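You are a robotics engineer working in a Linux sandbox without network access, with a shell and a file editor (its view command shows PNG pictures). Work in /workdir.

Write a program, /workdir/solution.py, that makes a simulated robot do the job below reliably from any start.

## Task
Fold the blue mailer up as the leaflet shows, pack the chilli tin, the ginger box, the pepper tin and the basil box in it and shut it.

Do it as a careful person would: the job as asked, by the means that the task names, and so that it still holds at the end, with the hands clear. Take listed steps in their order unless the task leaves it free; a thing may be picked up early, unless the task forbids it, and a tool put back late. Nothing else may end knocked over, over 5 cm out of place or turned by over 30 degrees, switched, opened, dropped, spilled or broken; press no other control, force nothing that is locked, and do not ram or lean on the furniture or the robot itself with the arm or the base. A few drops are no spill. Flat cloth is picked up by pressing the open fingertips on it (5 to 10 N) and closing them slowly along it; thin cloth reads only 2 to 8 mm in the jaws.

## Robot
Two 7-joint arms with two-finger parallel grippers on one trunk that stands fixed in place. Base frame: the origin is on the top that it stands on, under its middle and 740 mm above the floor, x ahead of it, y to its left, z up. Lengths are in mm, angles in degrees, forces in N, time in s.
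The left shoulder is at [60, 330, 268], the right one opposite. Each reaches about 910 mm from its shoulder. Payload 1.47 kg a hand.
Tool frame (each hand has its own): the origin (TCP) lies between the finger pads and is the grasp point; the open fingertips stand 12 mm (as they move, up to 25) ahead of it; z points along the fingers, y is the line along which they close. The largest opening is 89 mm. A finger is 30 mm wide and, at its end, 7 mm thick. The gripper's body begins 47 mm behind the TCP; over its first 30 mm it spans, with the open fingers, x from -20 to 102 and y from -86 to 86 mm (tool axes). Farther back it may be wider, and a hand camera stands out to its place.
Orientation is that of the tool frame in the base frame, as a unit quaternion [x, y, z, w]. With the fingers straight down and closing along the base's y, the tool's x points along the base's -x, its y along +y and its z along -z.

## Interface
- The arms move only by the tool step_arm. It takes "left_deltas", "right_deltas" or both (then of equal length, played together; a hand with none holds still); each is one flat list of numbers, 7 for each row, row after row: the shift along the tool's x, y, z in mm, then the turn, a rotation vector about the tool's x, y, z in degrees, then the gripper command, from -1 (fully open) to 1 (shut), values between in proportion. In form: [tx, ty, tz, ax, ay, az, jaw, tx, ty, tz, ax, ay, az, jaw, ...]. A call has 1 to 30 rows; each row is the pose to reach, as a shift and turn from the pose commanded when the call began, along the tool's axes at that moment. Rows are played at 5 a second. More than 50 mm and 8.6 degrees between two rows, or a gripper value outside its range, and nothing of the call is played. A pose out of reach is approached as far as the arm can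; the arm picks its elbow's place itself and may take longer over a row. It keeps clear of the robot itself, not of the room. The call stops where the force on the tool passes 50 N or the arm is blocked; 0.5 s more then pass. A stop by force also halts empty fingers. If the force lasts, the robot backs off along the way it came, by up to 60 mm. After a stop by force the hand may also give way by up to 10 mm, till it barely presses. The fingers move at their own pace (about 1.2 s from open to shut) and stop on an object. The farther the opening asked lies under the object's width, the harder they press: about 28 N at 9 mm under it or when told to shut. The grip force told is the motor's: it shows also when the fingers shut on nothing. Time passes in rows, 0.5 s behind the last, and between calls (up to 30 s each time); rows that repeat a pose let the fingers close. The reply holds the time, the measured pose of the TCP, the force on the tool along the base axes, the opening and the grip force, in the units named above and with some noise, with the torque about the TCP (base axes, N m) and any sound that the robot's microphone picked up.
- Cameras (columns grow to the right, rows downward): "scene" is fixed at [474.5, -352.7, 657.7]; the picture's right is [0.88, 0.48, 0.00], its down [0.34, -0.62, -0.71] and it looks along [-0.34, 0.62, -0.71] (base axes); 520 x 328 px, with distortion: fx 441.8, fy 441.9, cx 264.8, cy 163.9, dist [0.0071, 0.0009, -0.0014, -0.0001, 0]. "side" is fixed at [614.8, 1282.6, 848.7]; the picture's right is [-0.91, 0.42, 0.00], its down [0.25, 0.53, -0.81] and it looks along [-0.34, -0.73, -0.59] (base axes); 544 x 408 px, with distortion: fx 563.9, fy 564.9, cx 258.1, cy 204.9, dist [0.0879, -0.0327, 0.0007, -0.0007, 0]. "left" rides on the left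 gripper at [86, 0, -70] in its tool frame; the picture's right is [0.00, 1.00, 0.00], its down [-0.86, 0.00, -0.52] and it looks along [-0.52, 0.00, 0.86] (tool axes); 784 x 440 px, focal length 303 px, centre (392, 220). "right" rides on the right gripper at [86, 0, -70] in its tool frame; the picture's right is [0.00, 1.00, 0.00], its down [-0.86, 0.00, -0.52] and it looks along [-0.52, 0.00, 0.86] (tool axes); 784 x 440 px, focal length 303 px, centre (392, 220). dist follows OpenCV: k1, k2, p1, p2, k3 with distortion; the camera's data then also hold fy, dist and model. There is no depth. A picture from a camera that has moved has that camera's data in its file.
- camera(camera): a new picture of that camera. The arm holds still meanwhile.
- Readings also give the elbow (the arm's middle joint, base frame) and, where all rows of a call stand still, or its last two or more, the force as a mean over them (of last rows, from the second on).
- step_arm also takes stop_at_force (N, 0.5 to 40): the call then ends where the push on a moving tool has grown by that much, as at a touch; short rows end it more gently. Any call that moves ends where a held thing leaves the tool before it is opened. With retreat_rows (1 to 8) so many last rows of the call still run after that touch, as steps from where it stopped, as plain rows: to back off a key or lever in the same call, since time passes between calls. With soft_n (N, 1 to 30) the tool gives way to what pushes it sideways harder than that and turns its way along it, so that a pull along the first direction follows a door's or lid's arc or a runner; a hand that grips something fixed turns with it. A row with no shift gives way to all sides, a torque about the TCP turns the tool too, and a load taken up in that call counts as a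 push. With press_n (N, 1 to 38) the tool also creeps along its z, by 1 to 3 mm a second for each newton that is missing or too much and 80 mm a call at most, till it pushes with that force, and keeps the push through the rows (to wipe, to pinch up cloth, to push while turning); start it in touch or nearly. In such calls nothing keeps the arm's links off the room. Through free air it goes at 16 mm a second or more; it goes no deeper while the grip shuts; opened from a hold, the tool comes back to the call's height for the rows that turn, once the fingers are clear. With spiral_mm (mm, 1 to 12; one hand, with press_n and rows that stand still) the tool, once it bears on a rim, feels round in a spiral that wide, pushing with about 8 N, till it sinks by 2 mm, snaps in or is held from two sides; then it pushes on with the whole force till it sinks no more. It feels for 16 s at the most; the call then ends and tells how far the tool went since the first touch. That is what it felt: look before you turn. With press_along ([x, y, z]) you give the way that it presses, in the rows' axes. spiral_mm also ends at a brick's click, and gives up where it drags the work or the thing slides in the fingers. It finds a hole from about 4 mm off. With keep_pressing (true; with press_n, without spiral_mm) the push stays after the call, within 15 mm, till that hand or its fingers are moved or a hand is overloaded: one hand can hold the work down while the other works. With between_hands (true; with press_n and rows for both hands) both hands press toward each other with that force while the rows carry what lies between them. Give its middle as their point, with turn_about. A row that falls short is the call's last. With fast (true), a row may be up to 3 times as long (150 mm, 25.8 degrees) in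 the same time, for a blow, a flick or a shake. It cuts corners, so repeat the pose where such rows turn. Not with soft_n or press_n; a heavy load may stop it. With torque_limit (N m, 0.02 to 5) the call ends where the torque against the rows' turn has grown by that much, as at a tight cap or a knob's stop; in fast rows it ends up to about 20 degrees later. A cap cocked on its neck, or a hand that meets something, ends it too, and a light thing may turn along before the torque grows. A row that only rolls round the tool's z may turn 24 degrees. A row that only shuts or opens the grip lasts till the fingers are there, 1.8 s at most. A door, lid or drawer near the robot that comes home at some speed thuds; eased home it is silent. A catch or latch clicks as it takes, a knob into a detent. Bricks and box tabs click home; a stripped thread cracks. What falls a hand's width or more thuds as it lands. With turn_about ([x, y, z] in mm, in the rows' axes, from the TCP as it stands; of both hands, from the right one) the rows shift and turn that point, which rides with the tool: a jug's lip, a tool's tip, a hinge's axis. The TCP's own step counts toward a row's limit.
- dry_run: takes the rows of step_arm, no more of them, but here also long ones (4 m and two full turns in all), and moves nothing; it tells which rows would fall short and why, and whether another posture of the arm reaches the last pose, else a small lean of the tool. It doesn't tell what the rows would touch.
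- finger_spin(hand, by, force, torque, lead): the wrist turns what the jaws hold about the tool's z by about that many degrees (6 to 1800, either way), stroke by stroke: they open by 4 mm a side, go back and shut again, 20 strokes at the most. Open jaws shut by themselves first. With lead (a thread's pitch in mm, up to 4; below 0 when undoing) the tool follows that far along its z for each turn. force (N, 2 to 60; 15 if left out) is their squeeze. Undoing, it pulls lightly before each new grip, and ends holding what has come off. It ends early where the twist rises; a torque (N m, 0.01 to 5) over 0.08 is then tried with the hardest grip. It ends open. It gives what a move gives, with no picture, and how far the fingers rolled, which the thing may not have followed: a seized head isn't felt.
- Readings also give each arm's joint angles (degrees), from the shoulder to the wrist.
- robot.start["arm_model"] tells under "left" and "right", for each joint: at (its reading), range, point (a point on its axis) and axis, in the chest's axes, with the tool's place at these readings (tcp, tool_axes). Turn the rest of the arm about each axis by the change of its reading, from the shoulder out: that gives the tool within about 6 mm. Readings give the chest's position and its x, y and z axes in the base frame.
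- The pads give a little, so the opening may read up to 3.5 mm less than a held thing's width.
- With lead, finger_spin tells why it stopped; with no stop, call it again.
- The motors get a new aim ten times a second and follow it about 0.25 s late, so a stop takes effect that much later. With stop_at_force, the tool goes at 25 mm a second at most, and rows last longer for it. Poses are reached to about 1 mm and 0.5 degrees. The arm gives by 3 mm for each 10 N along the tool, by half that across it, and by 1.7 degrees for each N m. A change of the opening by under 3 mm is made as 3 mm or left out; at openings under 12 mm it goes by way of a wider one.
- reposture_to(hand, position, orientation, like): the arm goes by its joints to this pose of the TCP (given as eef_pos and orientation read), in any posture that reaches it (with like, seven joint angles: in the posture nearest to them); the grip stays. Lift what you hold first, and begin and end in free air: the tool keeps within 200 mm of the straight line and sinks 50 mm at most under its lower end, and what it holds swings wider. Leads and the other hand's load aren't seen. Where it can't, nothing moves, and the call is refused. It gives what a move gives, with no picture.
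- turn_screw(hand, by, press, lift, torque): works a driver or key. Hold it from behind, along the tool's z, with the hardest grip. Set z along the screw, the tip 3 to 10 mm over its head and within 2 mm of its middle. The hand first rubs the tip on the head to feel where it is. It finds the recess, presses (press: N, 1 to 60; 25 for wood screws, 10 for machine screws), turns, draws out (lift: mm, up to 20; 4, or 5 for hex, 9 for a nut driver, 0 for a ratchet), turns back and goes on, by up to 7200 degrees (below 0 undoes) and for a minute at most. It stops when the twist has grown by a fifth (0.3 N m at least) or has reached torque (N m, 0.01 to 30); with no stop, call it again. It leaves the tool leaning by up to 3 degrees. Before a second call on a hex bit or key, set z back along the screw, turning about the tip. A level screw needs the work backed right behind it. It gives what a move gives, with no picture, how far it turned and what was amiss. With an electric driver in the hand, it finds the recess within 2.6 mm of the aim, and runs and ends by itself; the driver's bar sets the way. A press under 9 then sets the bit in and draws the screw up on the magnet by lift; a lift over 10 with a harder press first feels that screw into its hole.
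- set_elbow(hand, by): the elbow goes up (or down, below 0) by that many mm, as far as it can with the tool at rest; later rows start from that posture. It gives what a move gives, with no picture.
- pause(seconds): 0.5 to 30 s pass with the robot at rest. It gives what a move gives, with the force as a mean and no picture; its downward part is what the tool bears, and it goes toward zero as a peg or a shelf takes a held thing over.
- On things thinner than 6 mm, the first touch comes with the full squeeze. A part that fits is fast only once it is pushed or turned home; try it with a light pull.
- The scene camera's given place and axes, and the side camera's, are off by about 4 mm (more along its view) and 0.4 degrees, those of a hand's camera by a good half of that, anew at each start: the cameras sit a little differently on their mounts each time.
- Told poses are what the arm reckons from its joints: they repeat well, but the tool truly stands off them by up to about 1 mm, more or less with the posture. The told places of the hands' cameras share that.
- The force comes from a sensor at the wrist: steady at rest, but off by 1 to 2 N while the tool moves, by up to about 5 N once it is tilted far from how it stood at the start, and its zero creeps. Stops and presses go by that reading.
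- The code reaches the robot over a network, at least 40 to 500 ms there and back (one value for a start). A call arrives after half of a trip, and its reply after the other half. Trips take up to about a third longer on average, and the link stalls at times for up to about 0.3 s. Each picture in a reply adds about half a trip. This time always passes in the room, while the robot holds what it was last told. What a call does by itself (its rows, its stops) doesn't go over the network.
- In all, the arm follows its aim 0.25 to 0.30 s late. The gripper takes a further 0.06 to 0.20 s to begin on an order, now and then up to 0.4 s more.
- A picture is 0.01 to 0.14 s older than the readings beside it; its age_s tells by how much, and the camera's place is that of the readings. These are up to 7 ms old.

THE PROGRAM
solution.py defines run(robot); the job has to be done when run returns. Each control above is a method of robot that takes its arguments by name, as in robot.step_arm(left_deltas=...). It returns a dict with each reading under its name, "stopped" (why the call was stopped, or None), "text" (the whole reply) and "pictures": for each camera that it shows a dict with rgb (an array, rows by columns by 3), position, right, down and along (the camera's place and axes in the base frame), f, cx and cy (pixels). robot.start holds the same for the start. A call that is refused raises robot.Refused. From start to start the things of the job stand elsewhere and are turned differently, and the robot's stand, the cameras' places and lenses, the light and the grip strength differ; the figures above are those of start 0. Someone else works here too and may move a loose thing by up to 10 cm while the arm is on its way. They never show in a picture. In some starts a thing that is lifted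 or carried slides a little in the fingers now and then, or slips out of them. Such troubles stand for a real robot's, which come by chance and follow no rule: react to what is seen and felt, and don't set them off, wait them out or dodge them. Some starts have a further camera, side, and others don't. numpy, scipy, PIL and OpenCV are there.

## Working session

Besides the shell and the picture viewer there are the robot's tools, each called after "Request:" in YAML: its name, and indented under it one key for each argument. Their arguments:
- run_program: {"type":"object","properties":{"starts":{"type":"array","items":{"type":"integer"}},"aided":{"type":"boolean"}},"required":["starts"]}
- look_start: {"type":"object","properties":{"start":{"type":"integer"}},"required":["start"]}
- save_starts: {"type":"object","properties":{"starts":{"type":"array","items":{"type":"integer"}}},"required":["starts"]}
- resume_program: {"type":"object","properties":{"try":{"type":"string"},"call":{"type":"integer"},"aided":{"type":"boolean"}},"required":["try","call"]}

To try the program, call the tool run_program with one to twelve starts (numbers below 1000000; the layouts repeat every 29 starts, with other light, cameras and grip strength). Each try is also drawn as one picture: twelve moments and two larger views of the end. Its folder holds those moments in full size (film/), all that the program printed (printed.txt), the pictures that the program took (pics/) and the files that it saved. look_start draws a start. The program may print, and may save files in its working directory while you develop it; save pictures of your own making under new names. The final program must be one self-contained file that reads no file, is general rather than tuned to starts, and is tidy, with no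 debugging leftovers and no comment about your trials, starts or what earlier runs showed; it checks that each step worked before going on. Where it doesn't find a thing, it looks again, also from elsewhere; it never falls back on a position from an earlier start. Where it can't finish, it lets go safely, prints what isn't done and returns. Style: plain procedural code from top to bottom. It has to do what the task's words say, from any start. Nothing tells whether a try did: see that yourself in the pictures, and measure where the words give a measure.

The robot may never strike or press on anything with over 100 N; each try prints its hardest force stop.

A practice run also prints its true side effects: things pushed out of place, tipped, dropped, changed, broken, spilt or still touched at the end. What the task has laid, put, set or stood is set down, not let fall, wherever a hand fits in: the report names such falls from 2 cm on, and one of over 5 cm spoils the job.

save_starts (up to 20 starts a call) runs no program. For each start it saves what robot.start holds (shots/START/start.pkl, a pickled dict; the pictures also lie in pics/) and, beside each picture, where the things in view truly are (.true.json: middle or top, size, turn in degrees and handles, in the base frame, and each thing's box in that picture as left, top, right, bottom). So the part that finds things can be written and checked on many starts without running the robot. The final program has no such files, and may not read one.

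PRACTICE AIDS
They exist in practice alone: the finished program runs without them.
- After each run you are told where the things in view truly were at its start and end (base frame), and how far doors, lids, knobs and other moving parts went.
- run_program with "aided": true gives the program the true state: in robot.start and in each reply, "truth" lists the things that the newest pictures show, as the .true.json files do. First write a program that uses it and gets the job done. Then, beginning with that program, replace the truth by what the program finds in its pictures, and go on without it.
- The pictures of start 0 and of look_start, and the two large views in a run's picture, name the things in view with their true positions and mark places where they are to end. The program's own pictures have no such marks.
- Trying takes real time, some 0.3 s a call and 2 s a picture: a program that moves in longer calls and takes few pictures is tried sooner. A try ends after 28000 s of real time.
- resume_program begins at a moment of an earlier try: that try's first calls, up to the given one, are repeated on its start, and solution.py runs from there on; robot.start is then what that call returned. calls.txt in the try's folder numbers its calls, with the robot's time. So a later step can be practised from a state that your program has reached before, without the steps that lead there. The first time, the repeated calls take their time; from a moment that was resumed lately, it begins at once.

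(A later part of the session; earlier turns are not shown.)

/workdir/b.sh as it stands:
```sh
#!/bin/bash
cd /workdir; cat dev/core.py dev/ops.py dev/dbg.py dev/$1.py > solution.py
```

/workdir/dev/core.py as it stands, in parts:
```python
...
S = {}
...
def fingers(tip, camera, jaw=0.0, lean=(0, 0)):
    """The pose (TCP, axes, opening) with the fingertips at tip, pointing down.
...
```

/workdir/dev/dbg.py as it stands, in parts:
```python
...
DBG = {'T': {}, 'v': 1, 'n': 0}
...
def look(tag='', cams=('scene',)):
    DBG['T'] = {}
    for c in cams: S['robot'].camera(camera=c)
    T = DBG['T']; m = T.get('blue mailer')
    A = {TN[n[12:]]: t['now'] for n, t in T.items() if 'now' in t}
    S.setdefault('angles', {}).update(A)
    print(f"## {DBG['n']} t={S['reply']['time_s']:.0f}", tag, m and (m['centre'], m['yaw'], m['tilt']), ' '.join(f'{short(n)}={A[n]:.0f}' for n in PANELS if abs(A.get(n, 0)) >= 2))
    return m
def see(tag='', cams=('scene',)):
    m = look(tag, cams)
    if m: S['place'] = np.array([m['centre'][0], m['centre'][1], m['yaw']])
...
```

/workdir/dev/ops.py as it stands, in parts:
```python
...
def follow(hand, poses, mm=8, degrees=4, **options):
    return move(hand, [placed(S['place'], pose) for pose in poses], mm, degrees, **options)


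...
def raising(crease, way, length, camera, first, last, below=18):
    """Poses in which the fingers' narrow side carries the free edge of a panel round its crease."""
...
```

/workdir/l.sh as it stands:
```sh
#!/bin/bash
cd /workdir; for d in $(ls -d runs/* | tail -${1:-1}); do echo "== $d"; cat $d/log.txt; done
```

```bash
cd /workdir && ./l.sh 2
```

```text
== runs/018_start2
## 1 t=0 start ([296.0, 37.0, 2.0], 117.0, 0) 
   plan 23 left [  25. -139.   25.] -90 hold [-45.  40.  28.] 0
  #5 t=10 l tip [  25.9 -145.3   25. ] F [ 0.4 -0.2  0. ] oF [-6.5 10.8 32.9] op 0.0  
  #6 t=12 l tip [  25.7 -145.6   -0.4] F [ 0.5 -0.   0.5] oF [-6.4 10.9 32.6] op 0.0 stopped in row 10 (left hand): force 
  #7 t=13 l tip [  26.  -142.7   -0.6] F [ 0.3 -0.1  0.2] oF [-6.4 10.4 32.7] op 0.0  
  #8 t=18 l tip [  27.1 -131.8   31.3] F [  3.5 -14.7   3. ] oF [-5.9 10.7 32.6] op 0.0  
## 9 t=18 bite ([296.0, 38.0, 2.0], 117.0, 0) front=30
  #11 t=23 l tip [  25.1 -149.6   28.8] F [ 0.6 -0.4  0.3] oF [-5.9 10.9 32.6] op 0.0  
  #12 t=24 l tip [  25.3 -143.1   28.7] F [ 0.1 -0.6  0.3] oF [-5.7 10.6 32.5] op 0.0  
## 13 t=24 rel ([296.0, 38.0, 2.0], 117.0, 0) front=12
  #14 t=29 l tip [ 24.7 -66.3  45. ] F [-0.2 -4.7  1.5] oF [-5.6 10.2 32.2] op 0.0  
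## 16 t=32 pushed ([296.0, 38.0, 2.0], 117.0, 0) front=106
## 18 t=33 front ([296.0, 38.0, 2.0], 117.0, 0) front=58
carry 31.25278960439571 left [-70.  -61.5  55.2]
  #22 t=50 l tip [-72.6 -58.7  33.9] F [ 0.3  4.1 10.9] oF [ 0.  -0.1  0.2] op 5.5  
## 23 t=50 gripped ([290.0, 31.0, 2.0], 117.0, 0) front=83
## 25 t=57 carried ([321.0, 0.0, 2.0], -90.0, 0) front=89
## 31 t=69 lifted ([363.0, 2.0, 59.0], -91.0, 68) front=23 back=68
## 35 t=77 down ([320.0, 1.0, 2.0], -90.0, 0) front=89 back=29
   plan 34 left [-50.  298.7  84.6] 90 hold [214.   0.  28.] 0
## 40 t=86 let go ([320.0, 2.0, 2.0], -90.0, 0) front=53
[-0.7  1.   1.8] [ 2.3 -6.5 22. ]
## 44 t=100 back pushed ([320.0, 2.0, 2.0], -90.0, 0) front=53 lid=13 flap=2 rbe=-4
## 47 t=104 back ([320.0, 2.0, 2.0], -90.0, 0) back=76
   plan 22 left [ -75.  -131.4   38.5] -90 hold [60. -3. 28.] -90
  #53 t=124 l tip [-75.6 -61.6  45.1] F [-0.6  0.1  0.2] oF [0.  0.  0.2] op 0.0 stopped in row 16 (right hand): the force on the tool passed its limit at 50 N (the readings are from after the stop) 
[-0.5  0.6  0.2] [-0.  -0.1  0.3]
## 55 t=128 pushed ([353.0, -2.0, 2.0], -104.0, 0) front=58 back=71
## 57 t=131 front ([364.0, -5.0, 2.0], -107.0, 0) front=53 back=70
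   plan -1 right [199.9 109.   43.7] 0 hold [-60.  -3.  28.] -135
## 63 t=149 at ([365.0, -5.0, 2.0], -107.0, 0) front=53 back=70
## 66 t=159 pushed ([365.0, -5.0, 2.0], -107.0, 0) front=53 back=70 rbe=142
## 69 t=166 ear ([365.0, -5.0, 2.0], -107.0, 0) front=53 back=70 rbe=82
   plan 12 right [ 150.1 -112.    47. ] -90 hold [-60.  -3.  28.] 180
## 75 t=180 at ([366.0, -6.0, 2.0], -107.0, 0) front=53 back=70
## 78 t=189 pushed ([366.0, -6.0, 2.0], -107.0, 0) front=38 back=70 rfe=139 rbe=82
## 81 t=195 ear ([362.0, -7.0, 2.0], -110.0, 0) front=20 back=70 rbe=82
   plan -8 right [249.   0.  25.] 0 hold [-60.  -3.  28.] 180
  #82 t=196 r tip [155.1 -99.7 273.3] F [ 0.2 -0.3  0. ] oF [-0.9 -0.7  2.2] op 0.0 stopped in row 2 (right hand): the arm was blocked 
Traceback (most recent call last):
  File "solution.py", line 555, in run
    main()
    ~~~~^^
  File "solution.py", line 600, in main
    lift_edge(h,st,(s,0),130.8,[(0,22,9),(8,42,6)] if alt else [(0,22,6),(8,42,5)])
    ~~~~~~~~~^^^^^^^^^^^^^^^^^^^^^^^^^^^^^^^^^^^^^^^^^^^^^^^^^^^^^^^^^^^^^^^^^^^^^^
  File "solution.py", line 433, in lift_edge
    reach(hand, shifted(edge, 6 * way + 25 * UP))
    ~~~~~^^^^^^^^^^^^^^^^^^^^^^^^^^^^^^^^^^^^^^^^
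  File "solution.py", line 372, in reach
    travel(hand, placed(S['place'], pose))
    ~~~~~~^^^^^^^^^^^^^^^^^^^^^^^^^^^^^^^^
  File "solution.py", line 354, in travel
    raise Failed('the %s arm was stopped on its way: %s' % (hand, stopped))
<run_path>.Failed: the right arm was stopped on its way: stopped in row 2 (right hand): the arm was blocked; the commanded pose is now the measured one
end 82 196.3 [-13.6, 23.1, 52.2, 136.8, -34.3, 33.3, 138.5] [72.2, -44.8, -12.7, 141.3, -9.2, 83.0, -91.8]
== runs/018_start31
## 1 t=0 start ([296.0, 37.0, 2.0], 117.0, 0) 
   plan 23 left [  25. -139.   25.] -90 hold [-45.  40.  28.] 0
  #5 t=10 l tip [  24.9 -145.9   25.6] F [-0.1  0.   0.2] oF [-6.  11.1 33. ] op 0.0  
  #6 t=13 l tip [  25.  -145.1   -0.6] F [-0.  -0.1  0.3] oF [-5.9 10.6 32.7] op 0.0 stopped in row 10 (left hand): force 
  #7 t=14 l tip [  25.  -141.3   -0.5] F [ 0.  -0.1  0.2] oF [-5.7 10.6 32.5] op 0.0  
  #8 t=19 l tip [  26.3 -130.9   31. ] F [  4.1 -14.7   3.2] oF [-5.3 11.1 32.6] op 0.0  
## 9 t=19 bite ([295.0, 38.0, 2.0], 118.0, 0) front=30
  #11 t=23 l tip [  25.6 -148.8   28.5] F [0.  0.  0.2] oF [-5.3 11.2 32.7] op 0.0  
  #12 t=24 l tip [  24.7 -143.2   28.4] F [-0.  -0.1  0.1] oF [-5.1 11.  32.8] op 0.0  
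## 13 t=24 rel ([295.0, 38.0, 2.0], 118.0, 0) front=11
  #14 t=30 l tip [ 23.6 -66.7  45.6] F [ 0.  -3.9  1.7] oF [-4.8 10.4 32.1] op 0.0  
## 16 t=32 pushed ([295.0, 38.0, 2.0], 118.0, 0) front=104
## 18 t=34 front ([295.0, 38.0, 2.0], 118.0, 0) front=57
carry 31.250012257935836 left [-70.  -61.5  55.2]
  #22 t=45 l tip [-73.2 -58.3  34. ] F [ 0.9  4.7 11.9] oF [-0.1 -0.3 -0.1] op 7.2  
## 23 t=45 gripped ([287.0, 28.0, 2.0], 118.0, 0) front=79
## 25 t=52 carried ([322.0, 0.0, 2.0], -90.0, 0) front=89
## 31 t=64 lifted ([364.0, 3.0, 59.0], -91.0, 68) front=23 back=68
## 35 t=71 down ([322.0, 1.0, 2.0], -90.0, 0) front=89 back=30
   plan 35 left [-50.  298.7  84.6] 90 hold [214.   0.  28.] 0
## 40 t=79 let go ([324.0, 2.0, 2.0], -91.0, 0) front=52
[ 0.1 -0.1  1.5] [ 3.9 -5.6 22. ]
## 44 t=93 back pushed ([324.0, 2.0, 2.0], -91.0, 0) front=52 lid=13 flap=2 rbe=-4
## 47 t=97 back ([324.0, 2.0, 2.0], -91.0, 0) back=76
   plan 24 left [ -75.  -131.4   38.5] -90 hold [60. -3. 28.] -90
  #53 t=115 l tip [-74.8 -90.1  43.6] F [-0.1 -0.5 -0.1] oF [-0.3  0.2  0.5] op 0.0 stopped in row 11 (right hand): the force on the tool passed its limit at 50 N (the readings are from after the stop) 
[-0.2 -0.6 -0.2] [-0.1  0.2  0.6]
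## 55 t=120 pushed ([338.0, 4.0, 2.0], -95.0, 0) front=60 back=74
## 57 t=123 front ([368.0, -4.0, 2.0], -107.0, 0) front=52 back=71
   plan -1 right [199.9 109.   43.7] 0 hold [-60.  -3.  28.] -135
## 63 t=141 at ([369.0, -4.0, 2.0], -107.0, 0) front=52 back=71
## 66 t=151 pushed ([369.0, -4.0, 2.0], -107.0, 0) front=52 back=71 rbe=141
## 69 t=158 ear ([369.0, -4.0, 2.0], -107.0, 0) front=52 back=71 rbe=81
   plan 14 right [ 150.1 -112.    47. ] -90 hold [-60.  -3.  28.] 180
## 75 t=171 at ([370.0, -5.0, 2.0], -107.0, 0) front=52 back=70
## 78 t=181 pushed ([371.0, -5.0, 2.0], -107.0, 0) front=34 back=70 rfe=139 rbe=81
## 81 t=186 ear ([369.0, -6.0, 2.0], -108.0, 0) front=20 back=70 rbe=81
   plan 5 right [249.   0.  25.] 0 hold [-60.  -3.  28.] 180
  #82 t=192 r tip [253.6   0.4  25.3] F [-0.1 -0.   0.2] oF [-1.4 -6.1 23.8] op 0.0  
  #83 t=195 r tip [253.4   1.2  -0.3] F [ 0.1 -0.1  0.1] oF [-1.2 -5.3 23. ] op 0.0 stopped in row 10 (right hand): force 
  #84 t=196 r tip [249.9   1.1  -0.1] F [ 0.2  0.1 -0.1] oF [-1.1 -5.4 22.7] op 0.0  
  #85 t=200 r tip [236.5   0.6  48.1] F [ 4.1 -1.2  0.8] oF [-1.9 -4.5 22.1] op 0.0  
## 86 t=200 bite ([370.0, -5.0, 2.0], -108.0, 0) front=20 back=70 rbe=81 ro=10 rt=12 ri=11
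  #88 t=204 r tip [257.3   0.5  48.3] F [-0.   0.1 -0.1] oF [-2.2 -4.7 22.4] op 0.0  
  #89 t=205 r tip [252.4   1.   48.5] F [-0.1  0.4  0.1] oF [-2.1 -4.8 22.9] op 0.0  
## 90 t=205 rel ([370.0, -5.0, 2.0], -108.0, 0) front=20 back=70
  #91 t=206 r tip [252.    1.1   1. ] F [-0.1  0.1  0.1] oF [-1.7 -4.4 22. ] op 0.0  
  #92 t=212 r tip [207.7   0.   70.1] F [ 0.1  0.  -0.2] oF [-2.  -4.2 22.5] op 0.0  
## 93 t=212 bite ([370.0, -5.0, 2.0], -108.0, 0) front=20 back=70 rbe=81
  #94 t=214 r tip [251.4   0.5  70.4] F [0.2 0.2 0. ] oF [-2.2 -4.  21.7] op 0.0  
  #95 t=215 r tip [253.8  -0.2  70.3] F [ 0.2 -0.  -0.2] oF [-1.9 -4.5 23. ] op 0.0  
## 96 t=215 rel ([370.0, -5.0, 2.0], -108.0, 0) front=20 back=70
  #97 t=219 r tip [142.7  -0.1 106.6] F [ 0.3  0.1 -0.3] oF [-1.6 -4.2 22.5] op 0.0  
## 98 t=219 pushed ([370.0, -5.0, 2.0], -108.0, 0) front=20 back=70 rfe=64 rbe=81
  #99 t=221 r tip [249.2   0.4  46.5] F [-0.   0.1  0.1] oF [-1.9 -3.7 21.8] op 0.0  
## 100 t=221 side ([370.0, -5.0, 2.0], -108.0, 0) front=20 back=70
end 100 221.2 [-83.9, -24.9, 126.6, 135.7, 37.1, 34.4, 86.7] [-11.5, -33.8, 40.3, 171.0, 34.0, 40.7, 104.8]
```

```bash
cd /workdir && cat > dev/m2.py <<'E'
def main():
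    see('start'); DBG['v']=2
    S['hold']='right',fingers([60,-3,3],270); h='left'
    print(S['reply']['text'])
    st=raising((-75,-61.5),(0,-1),62.5,270,30,138)
    for k in range(2,len(st),2):
        if follow(h,st[k-1:k+1]):
            print(S['reply']['text']); look('x',('scene','side','left','right')); break
    else:
        follow(h,st[::-3],25); follow(h,st); print(S['reply']['text'])
E
./b.sh m2; sed -n 46,55p runs/018_start2/calls.txt
```

```text
46 104.5 s step_arm
47 104.7 s camera
48 105.9 s step_arm
49 111.8 s step_arm
50 113.1 s step_arm
51 114.8 s step_arm
52 119.9 s step_arm
53 123.7 s step_arm
54 128.4 s pause
55 128.6 s camera
```

Request:
resume_program:
  try: "018_start2"
  call: 52
  aided: true

```text
start 2: the program ran to its end; ended at 137 s after 12 calls; force stops 0; side effects: parcel is still touched; parcel front is still touched; picture: runs/019_start2/film.png
truly, at the start (base frame, mm): blue mailer middle [296.0, 37.0, 2.0], turned 117.0 degrees; chilli tin middle [126.0, 580.0, 15.0], turned -92.0 degrees; blue mailer inside top [292.0, 35.0, 3.0], turned 117.0 degrees; ginger box middle [206.0, 577.0, 15.0], turned -92.0 degrees; pepper tin middle [286.0, 575.0, 15.0], turned -92.0 degrees; basil box middle [366.0, 572.0, 15.0], turned -92.0 degrees; blue checked towel middle [-26.0, 793.0, 16.0], its own corners [[108.0, 782.0, 1.0], [63.0, 856.0, 5.0], [-166.0, 781.0, 3.0], [-64.0, 656.0, 1.0]], 30% lying open; blue mailer left front ear middle [435.0, -35.0, 2.0], turned to -0.0 degrees (shut 90.0, open 0.0); blue mailer front wall middle [378.0, 79.0, 2.0], turned to 0.0 degrees (shut 90.0, open 0.0); blue mailer left outer wall middle [357.0, -84.0, 2.0], turned to 0.0 degrees (shut 90.0, open 0.0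); green napkin middle [253.0, 786.0, 18.0], its own corners [[283.0, 770.0, 1.0], [293.0, 891.0, 10.0], [157.0, 781.0, 51.0], [183.0, 709.0, 1.0]], 30% lying open; blue mailer left wall top middle [373.0, -115.0, 2.0], turned to 0.0 degrees (shut 90.0, open 0.0); blue mailer left inner wall middle [388.0, -145.0, 2.0], turned to 0.0 degrees (shut 90.0, open 0.0); blue mailer right front ear middle [320.0, 192.0, 2.0], turned to -0.0 degrees (shut 90.0, open 0.0); white parts tray middle [246.0, 576.0, 6.0], turned -92.0 degrees; blue mailer left back ear middle [272.0, -118.0, 2.0], turned to 0.0 degrees (shut 90.0, open 0.0)
truly, at the end (base frame, mm): blue mailer middle [323.0, 4.0, 2.0], turned -91.0 degrees; chilli tin middle [126.0, 580.0, 15.0], turned -92.0 degrees; blue mailer inside top [327.0, 4.0, 3.0], turned -91.0 degrees; ginger box middle [206.0, 577.0, 15.0], turned -92.0 degrees; pepper tin middle [286.0, 575.0, 15.0], turned -92.0 degrees; basil box middle [366.0, 572.0, 15.0], turned -92.0 degrees; blue mailer left front ear middle [284.0, 132.0, 24.0], turned to -0.0 degrees (shut 90.0, open 0.0); blue mailer front wall middle [283.0, 5.0, 25.0], turned to 131.8 degrees (shut 90.0, open 0.0); blue mailer right front ear middle [280.0, -123.0, 24.0], turned to -0.0 degrees (shut 90.0, open 0.0); blue mailer right outer wall middle [321.0, -131.0, 2.0], turned to 0.1 degrees (shut 90.0, open 0.0); blue mailer back wall middle [393.0, 3.0, 32.0], turned to 74.8 degrees (shut 90.0, open 0.0); blue mailer left outer wall middle [326.0, 139.0, 2.0], turned to 0.2 degrees (shut 90.0, open 0.0); blue mailer right back ear middle [391.0, -125.0, 31.0], turned to -0.9 degrees (shut 90.0, open 0.0); blue mailer right wall top middle [320.0, -166.0, 2.0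], turned to -0.3 degrees (shut 90.0, open 0.0); blue mailer left wall top middle [326.0, 174.0, 2.0], turned to -0.0 degrees (shut 90.0, open 0.0); blue mailer left back ear middle [395.0, 130.0, 31.0], turned to -0.9 degrees (shut 90.0, open 0.0)
truly, parts that move: blue mailer left front ear turns from 90 (shut) to 0 (open) degrees: -0 at the start, -0 to -0 on the way, -0 at the end; blue mailer front wall turns from 90 (shut) to 0 (open) degrees: 0 at the start, 0 to 131.8 on the way, 131.8 at the end; blue mailer left outer wall turns from 90 (shut) to 0 (open) degrees: 0 at the start, 0 to 0.2 on the way, 0.2 at the end; blue mailer left wall top turns from 90 (shut) to 0 (open) degrees: 0 at the start, 0 to 0 on the way, -0 at the end; blue mailer left inner wall turns from 90 (shut) to 0 (open) degrees: 0 at the start, 0 to 0 on the way, -0 at the end; blue mailer right front ear turns from 90 (shut) to 0 (open) degrees: -0 at the start, -0 to -0 on the way, -0 at the end; blue mailer left back ear turns from 90 (shut) to 0 (open) degrees: 0 at the start, -0.9 to 0.1 on the way, -0.9 at the end; blue mailer back wall turns from 90 (shut) to 0 (open) degrees: -0 at the start, -0 to 76.2 on the way, 74.8 at the end
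```

```bash
cd /workdir && ./l.sh | grep -v "chest\|head pan\|grip_force\|opening\|torque"
```

```text
== runs/019_start2
## 1 t=120 start ([320.0, 3.0, 2.0], -90.0, 0) front=53 back=76
time_s: 119.9
left_eef_pos: [189.0, 77.1, 38.2]
left_orientation: [0.002, 1.0, 0.002, 0.0]
left_contact_force: [0.6, 0.2, 0.0]
left_joint angles: [13.0, -17.1, 57.7, 165.0, 31.6, 28.3, -139.3]
left_elbow: [-8.2, 300.0, 555.9]
right_eef_pos: [317.7, -56.6, 27.0]
right_orientation: [0.001, 1.0, 0.0, 0.001]
right_contact_force: [-5.2, -4.7, 19.8]
right_still pressing with: 22
right_joint angles: [57.6, 6.9, -10.4, 148.6, 2.9, 24.6, -135.3]
right_elbow: [114.1, -261.9, 552.9]
left joints allow a turn about the tool's z of: [40.0, -110.0]
  #2 t=121 l tip [ -75.4 -124.4   24.7] F [-0.3  0.4  0. ] oF [ 5.4 -4.9 20.7] op 0.0  
  #3 t=122 l tip [ -75.8 -114.3   33.5] F [-0.  -0.5  1. ] oF [ 5.  -4.9 20.1] op 0.0  
  #4 t=124 l tip [ -75.2 -103.2   40.6] F [-0.9 -0.9  0.2] oF [ 5.2 -5.  20.8] op 0.0  
  #5 t=125 l tip [-75.7 -90.8  44.9] F [-1.  -0.8  0.4] oF [ 4.6 -4.9 20.1] op 0.0  
  #6 t=126 l tip [-75.9 -77.8  46.1] F [ 0.2 -1.1  1. ] oF [ 4.9 -4.4 22.2] op 0.0  
  #7 t=127 l tip [-76.  -69.3  45.5] F [-1.1 -2.5  1.1] oF [ 3.1 -2.3 20.3] op 0.0  
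  #8 t=128 l tip [-75.4 -60.1  43.6] F [-1.2 -3.2  2.3] oF [ 3.3 -2.2 20.1] op 0.0  
  #9 t=129 l tip [-74.9 -51.5  39.5] F [-0.1 -2.7  2.7] oF [ 4.7 -3.8 24.3] op 0.0  
  #10 t=130 l tip [-74.8 -43.6  34.1] F [-0.8 -1.2  4.7] oF [ 3.8 -3.  20.5] op 0.0  
  #11 t=132 l tip [ -75.3 -131.9   13.8] F [-0.7  0.8  0.7] oF [ 3.6 -2.7 20.3] op 0.0  
  #12 t=137 l tip [-75.3 -43.7  33.6] F [-1.2 -1.5  4.2] oF [ 3.3 -2.7 20.5] op 0.0  
time_s: 136.9
left_eef_pos: [276.2, 78.4, 58.6]
left_orientation: [-0.001, 1.0, -0.003, 0.001]
left_contact_force: [-1.5, 1.2, 4.2]
left_joint angles: [-0.4, -10.3, 52.5, 156.8, 16.6, 30.3, -142.7]
left_elbow: [39.1, 288.0, 562.0]
right_eef_pos: [319.5, -55.2, 26.9]
right_orientation: [0.001, 1.0, 0.002, 0.002]
right_contact_force: [-2.7, -3.3, 20.5]
right_still pressing with: 22
right_joint angles: [57.4, 7.1, -10.3, 148.5, 3.1, 24.3, -135.4]
right_elbow: [114.9, -260.9, 552.1]
left joints allow a turn about the tool's z of: [30.0, -350.0]
end 12 136.9 [-0.4, -10.3, 52.5, 156.8, 16.6, 30.3, -142.7] [57.4, 7.1, -10.3, 148.5, 3.1, 24.3, -135.4]
```

```bash
cd /workdir; ls; ls dev runs; cat dev/core.py
```

```text
b.sh
dev
l.sh
m.py
pics
runs
shots
solution.py
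start0
t2.py
tr.py
dev:
c1.py
chk.py
core.py
dbg.py
e1.py
e2.py
e3.py
e4.py
e5.py
e6.py
e7.py
e8.py
e9.py
g.py
k0.py
k1.py
k2.py
lib0.py
m1.py
m2.py
ops.py
top.py
viz.py

runs:
003_start0
004_start0
006_start29
007_start2
008_start2
009_start2
010_start2
011_start2
012_start2
013_start27
014_start2
015_start2
016_start2
017_start2
018_start2
018_start31
019_start2
"""Fold the blue mailer, pack the four spices in it and shut it."""
import cv2
import numpy as np
from scipy.spatial.transform import Rotation

HANDS = ('left', 'right')
OTHER = {'left': 'right', 'right': 'left'}
UP = np.array([0.0, 0.0, 1.0])
OPEN = 88.8
S = {}


class Failed(Exception):
    """A step that could not be done."""


# ---------------------------------------------------------------- geometry

def unit(v):
    v = np.asarray(v, float)
    return v / np.maximum(np.linalg.norm(v, axis=-1, keepdims=True), 1e-9)


def sin(degrees):
    return np.sin(np.radians(degrees))


def cos(degrees):
    return np.cos(np.radians(degrees))


def heading(v):
    return np.degrees(np.arctan2(v[..., 1], v[..., 0]))


def wrap(degrees):
    return (degrees + 180) % 360 - 180


def turn(axis, degrees):
    return cv2.Rodrigues(unit(axis) * np.radians(degrees))[0]


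def steps(first, last, most):
    return np.linspace(first, last, int(np.ceil(abs(last - first) / most)) + 1)


def to_world(place, points):
    """Points in the mailer's frame, given its place (x, y, yaw), in the base frame."""
    return np.asarray(points, float) @ turn(UP, place[2]).T + [place[0], place[1], 0]


def to_mailer(place, points):
    return (np.asarray(points, float) - [place[0], place[1], 0]) @ turn(UP, place[2])


def placed(place, pose):
    return to_world(place, pose[0]), turn(UP, place[2]) @ pose[1], pose[2]


def tip_length(jaw):
    """How far the fingertips stand ahead of the TCP."""
    return np.interp(jaw, [0, 10, 20, 35, 50, 65, 78, OPEN], [25.0, 25.8, 26.2, 25.3, 23.8, 21.1, 16.9, 13.1])


def fingers(tip, camera, jaw=0.0, lean=(0, 0)):
    """The pose (TCP, axes, opening) with the fingertips at tip, pointing down.

    camera is the heading of the hand's camera; lean tilts the wrist by that many degrees along x and y.
    """
    axes = turn([-lean[1], lean[0], 0], np.hypot(*lean)) @ turn(UP, camera) @ np.diag([1.0, -1.0, -1.0])
    return np.asarray(tip, float) - tip_length(jaw) * axes[:, 2], axes, jaw


def touching(point, toward, camera, lean=(0, 0)):
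    """The pose whose shut fingers reach point with the narrow side that faces toward."""
    tcp, axes, jaw = fingers(point, camera, 0.0, lean)
    return tcp - 15 * np.sign(axes[:, 0] @ toward) * axes[:, 0], axes, jaw


def shifted(pose, by, jaw=None):
    return pose[0] + by, pose[1], pose[2] if jaw is None else jaw


def at_height(pose, z):
    return shifted(pose, UP * (z - pose[0][2]))


# ---------------------------------------------------------------- the blank
# The mailer's frame: origin in the middle of its floor, u to its right, v toward the lid.
# Each panel: its parent, a point of its crease, the way it extends, and its outline when flat.

PANELS = {
    'floor': (None, (0, 0), (0, 1), [(-103.2, -61.5), (103.2, -61.5), (103.2, 61.5), (-103.2, 61.5)]),
    'front': ('floor', (0, -61.5), (0, -1), [(-100, -61.5), (-100, -124), (-10.5, -124), (-7.4, -116.6), (0, -113.5),
                                             (7.4, -116.6), (10.5, -124), (100, -124), (100, -61.5)]),
    'back': ('floor', (0, 61.5), (0, 1), [(100, 61.5), (100, 124.4), (-100, 124.4), (-100, 61.5)]),
    'lid': ('back', (0, 124.4), (0, 1), [(92, 124.4), (92, 244), (-92, 244), (-92, 124.4)]),
    'flap': ('lid', (0, 244), (0, 1), [(87, 244), (87, 282), (81, 295), (68, 300.5), (-68, 300.5), (-81, 295),
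                                       (-87, 282), (-87, 244)]),
}
SIDES = {1: 'right', -1: 'left'}
EAR = [(100, 65), (153, 65), (156.5, 68), (156.5, 106.5), (132, 120), (100, 122)]
WING = [(92, 128), (100, 128), (110, 134), (124, 147), (136, 163), (145.5, 177), (145.5, 218), (92, 237)]
for _s, _side in SIDES.items():
    for _name, _parent, _outline in (
            ('front ear', 'front', [(u, -v) for u, v in EAR[::-1]]),
            ('back ear', 'back', EAR),
            ('wing', 'lid', WING),
            ('outer', 'floor', [(103.2, -62.5), (166.4, -62.5), (166.4, 62.5), (103.2, 62.5)]),
            ('top', _side + ' outer', [(166.4, -59), (173.1, -59), (173.1, 59), (166.4, 59)]),
            ('inner', _side + ' top', [(173.1, -58.5), (234, -55.5), (234, 55.5), (173.1, 58.5)])):
        PANELS[_side + ' ' + _name] = (_parent, (_s * _outline[0][0], 0), (_s, 0), [(_s * u, v) for u, v in _outline][::_s])


def panel_frames(angles):
    """For each panel the turn and shift that carry its flat points to their folded places."""
    frames = {None: (np.eye(3), np.zeros(3))}
    for name, (parent, crease, way, _) in PANELS.items():
        fold = turn([way[1], -way[0], 0], angles.get(name, 0.0))
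        pivot = np.array([crease[0], crease[1], 1.5])
        axes, shift = frames[parent]
        frames[name] = axes @ fold, shift + axes @ (pivot - fold @ pivot)
    return frames


def on_panel(angles, name, u, v, z=1.5):
    axes, shift = panel_frames(angles)[name]
    return axes @ [u, v, z] + shift


# ---------------------------------------------------------------- the arms

UPPER_ARM, FOREARM, FOREARM_KINK, WRIST_BEHIND, WRIST_ASIDE = 297.7, 351.2, 12.75, 246.7, 76.0
# Balls (x, y, z, radius) that cover the hand, in its tool frame, and the stand's pole, in the base frame.
HAND_BALLS = np.array([[0, 7, 8, 17], [0, -7, 8, 17], [0, 30, -42, 23], [0, -30, -42, 23], [2, 21, -72, 34],
                       [2, -21, -72, 34], [0, 15, -115, 39], [0, -15, -115, 39], [-38, 0, -100, 26], [94, 0, -80, 25],
                       [60, 0, -108, 18], [0, 0, -165, 50], [0, 0, -215, 48], [0, 0, -255, 50]], float)
POLE_BALLS = np.array([[0, 0, 20, 55], [35, 0, 90, 45], [-30, 0, 100, 55], [-90, 0, 90, 45], [-40, 0, 190, 40],
                       [-55, 0, 260, 40], [-70, 0, 330, 40], [-85, 0, 400, 40], [-100, 0, 470, 40], [-115, 0, 540, 40]], float)


def posture(hand, tcp, axes):
    """Elbow, wrist, joint angles and spare reach for tool poses (arrays), with the elbow straight up."""
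    shoulder, z = S['shoulder'][hand], axes[..., 2]
    aside = unit((shoulder - tcp + WRIST_BEHIND * z) * [1, 1, 0])
    for _ in range(8):
        wrist = tcp - WRIST_BEHIND * z + WRIST_ASIDE * aside
        line = wrist - shoulder
        span, out = np.linalg.norm(line, axis=-1), unit(line * [1, 1, 0])
        d = np.clip(span, 60, UPPER_ARM + FOREARM - 0.1)
        slope = np.degrees(np.arcsin(line[..., 2] / span))
        rise = slope + np.degrees(np.arccos((d * d + UPPER_ARM ** 2 - FOREARM ** 2) / (2 * d * UPPER_ARM)))
        dip = slope - np.degrees(np.arccos((d * d + FOREARM ** 2 - UPPER_ARM ** 2) / (2 * d * FOREARM))) - FOREARM_KINK
        forearm = out * cos(dip)[..., None] + UP * sin(dip)[..., None]
        toward = forearm + 0.5 * out
        aside = unit(0.4 * aside + unit(z * np.sum(toward * z, -1, keepdims=True) - toward))
    elbow = shoulder + UPPER_ARM * (out * cos(rise)[..., None] + UP * sin(rise)[..., None])
    plane, pitch_axis = np.cross(UP, out), np.cross(z, aside)
    twist = np.degrees(np.arctan2(np.sum(np.cross(plane, pitch_axis) * forearm, -1), np.sum(plane * pitch_axis, -1)))
    roll = np.degrees(np.arctan2(np.sum(aside * axes[..., 1], -1), -np.sum(aside * axes[..., 0], -1)))
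    pitch = np.degrees(np.arctan2(-np.sum(forearm * aside, -1), np.sum(forearm * z, -1)))
    way = -1 if hand == 'left' else 1
    joints = np.stack([way * heading(out), 79.85 - rise, 0 * rise, 10.15 + rise - dip, way * twist,
                       pitch, way * roll], -1)
    return elbow, wrist, joints, UPPER_ARM + FOREARM - span


def gap(balls, others):
    """The least distance between two sets of balls."""
    a, b = balls[..., :, None, :], others[..., None, :, :]
    return (np.sqrt(sum((a[..., k] - b[..., k]) ** 2 for k in range(3))) - a[..., 3] - b[..., 3]).min((-1, -2))


def arm_room(hand, poses):
    """For poses in the base frame: balls that cover hand and forearm, and the room (mm) that the arm has left."""
    tcp, axes, jaw = (np.array([pose[k] for pose in poses], float) for k in range(3))
    elbow, wrist, joints, reach = posture(hand, tcp, axes)
    local = np.repeat(HAND_BALLS[None], len(poses), 0)
    local[:, :4, 1] += jaw[:, None] * [0.5, -0.5, 0.4, -0.4]
    local[..., :3] = np.einsum('nij,nbj->nbi', axes, local[..., :3]) + tcp[:, None]
    forearm = wrist[:, None] + (elbow - wrist)[:, None] * np.array([0, 0.22, 0.45, 0.7, 1.0])[:, None]
    balls = np.concatenate([local, np.dstack([forearm, np.full(forearm.shape[:2], 68.0)])], 1).astype(np.float32)
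    room = np.min([reach - 15, 2 * (joints[:, 5] + 15), 2 * (150 - joints[:, 5]), 3 * (178 - joints[:, 3]),
                   175 - abs(joints[:, 6]), 160 - abs(joints[:, 0]), 135 - abs(joints[:, 4]),
                   gap(balls[:, :-3], S['columns'][hand]), gap(balls, S['obstacles'])], 0)
    return balls, room


# ---------------------------------------------------------------- moving

def begin(robot):
    S.clear()
    S.update(robot=robot, reply=robot.start, aim={}, hold=None, busy=False, clear=300.0, shoulder={}, obstacles=POLE_BALLS)
    for hand in HANDS:
        S['shoulder'][hand] = np.add(robot.start['chest position'], robot.start['arm_model'][hand]['point'][0])
        S['aim'][hand] = measured(hand)
    S['columns'] = {hand: np.array([[p[0], p[1], z, 68 if own == hand or z < 200 else 105]
                                    for own, p in S['shoulder'].items() for z in (20, 80, 140, 210, 280)]) for hand in HANDS}


def measured(hand):
    reply = S['reply']
    return (np.array(reply[hand + '_eef_pos'], float), Rotation.from_quat(reply[hand + '_orientation']).as_matrix(),
            reply[hand + '_opening'])


def force(hand):
    return np.array(S['reply'][hand + '_contact_force'], float)


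def resync(hand):
    """In free air, take the measured pose for the commanded one where the two have come apart."""
    (tcp, axes, jaw), (true_tcp, true_axes, _) = S['aim'][hand], measured(hand)
    if np.linalg.norm(true_tcp - tcp) > 1.4:
        tcp = true_tcp
    if np.degrees(Rotation.from_matrix(axes.T @ true_axes).magnitude()) > 0.7:
        axes = true_axes
    S['aim'][hand] = tcp, axes, jaw


def between(a, b, mm, degrees):
    """Poses from a (left out) to b in even steps."""
    spin = Rotation.from_matrix(a[1].T @ b[1]).as_rotvec()
    count = max(1, int(np.ceil(max(np.linalg.norm(b[0] - a[0]) / mm, np.degrees(np.linalg.norm(spin)) / degrees))))
    return [(a[0] + (b[0] - a[0]) * k / count, a[1] @ cv2.Rodrigues(spin * k / count)[0], b[2]) for k in range(1, count + 1)]


def move(hand, poses, mm=45, degrees=8, **options):
    """Move a hand through poses of the base frame. Returns why it was stopped, or None."""
    path = []
    for pose in poses:
        path += between(path[-1] if path else S['aim'][hand], pose, mm, degrees)
    for first in range(0, len(path), 30):
        tcp, axes, _ = S['aim'][hand]
        rows = [np.r_[axes.T @ (p - tcp), np.degrees(Rotation.from_matrix(axes.T @ r).as_rotvec()),
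                      np.clip(1 - 2 * jaw / OPEN, -1, 1)] for p, r, jaw in path[first:first + 30]]
        S['reply'] = S['robot'].step_arm(**{hand + '_deltas': np.ravel(rows).tolist()}, **options)
        stopped, played = S['reply']['stopped'], [S['aim'][hand]] + path[first:first + 30]
        S['aim'][hand] = played[-1]
        if stopped:
            now = measured(hand)
            line = [pose for a, b in zip(played, played[1:]) for pose in between(a, b, 0.3, 0.5)]
            nearest = min(line, key=lambda pose: np.linalg.norm(pose[0] - now[0]) + 30 * np.linalg.norm(pose[1] - now[1]))
            S['aim'][hand] = nearest if "row's line" in stopped else now[:2] + nearest[2:]
            return stopped
    return None


def move_free(hand, pose, mm=45):
    """Go straight to a pose, going on where a call ends because the fingers left the card."""
    for _ in range(3):
        stopped = move(hand, [pose], mm)
        if not stopped or 'held thing' not in stopped:
            break
    return stopped


def polar(hand, pose):
    """A pose as radius, bearing and height about the shoulder, lean, and roll from straight outward."""
    line, axes = pose[0] - S['shoulder'][hand], pose[1]
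    lean = unit(np.cross(-UP, axes[:, 2])) * np.arccos(np.clip(-axes[2, 2], -1, 1))
    roll = wrap(heading(cv2.Rodrigues(-lean)[0] @ axes[:, 0]) - heading(line))
    return np.array([np.hypot(line[0], line[1]), heading(line), line[2], lean[0], lean[1], roll])


def from_polar(hand, q, jaw):
    axes = cv2.Rodrigues(np.array([q[3], q[4], 0.0]))[0] @ turn(UP, q[1] + q[5]) @ np.diag([1.0, -1.0, -1.0])
    return S['shoulder'][hand] + turn(UP, q[1]) @ [q[0], 0, q[2]], axes, jaw


def arc(hand, start, end):
    """Poses round the shoulder from start to end, which keep the wrist within its roll range."""
    a, b = polar(hand, start), polar(hand, end)
    for count in range(1, 200):
        poses = [from_polar(hand, a + (b - a) * k / count, end[2]) for k in range(count + 1)]
        if all(len(between(p, q, 80, 18)) == 1 for p, q in (poses[:2], poses[-2:])):
            break
    return poses[1:]
```

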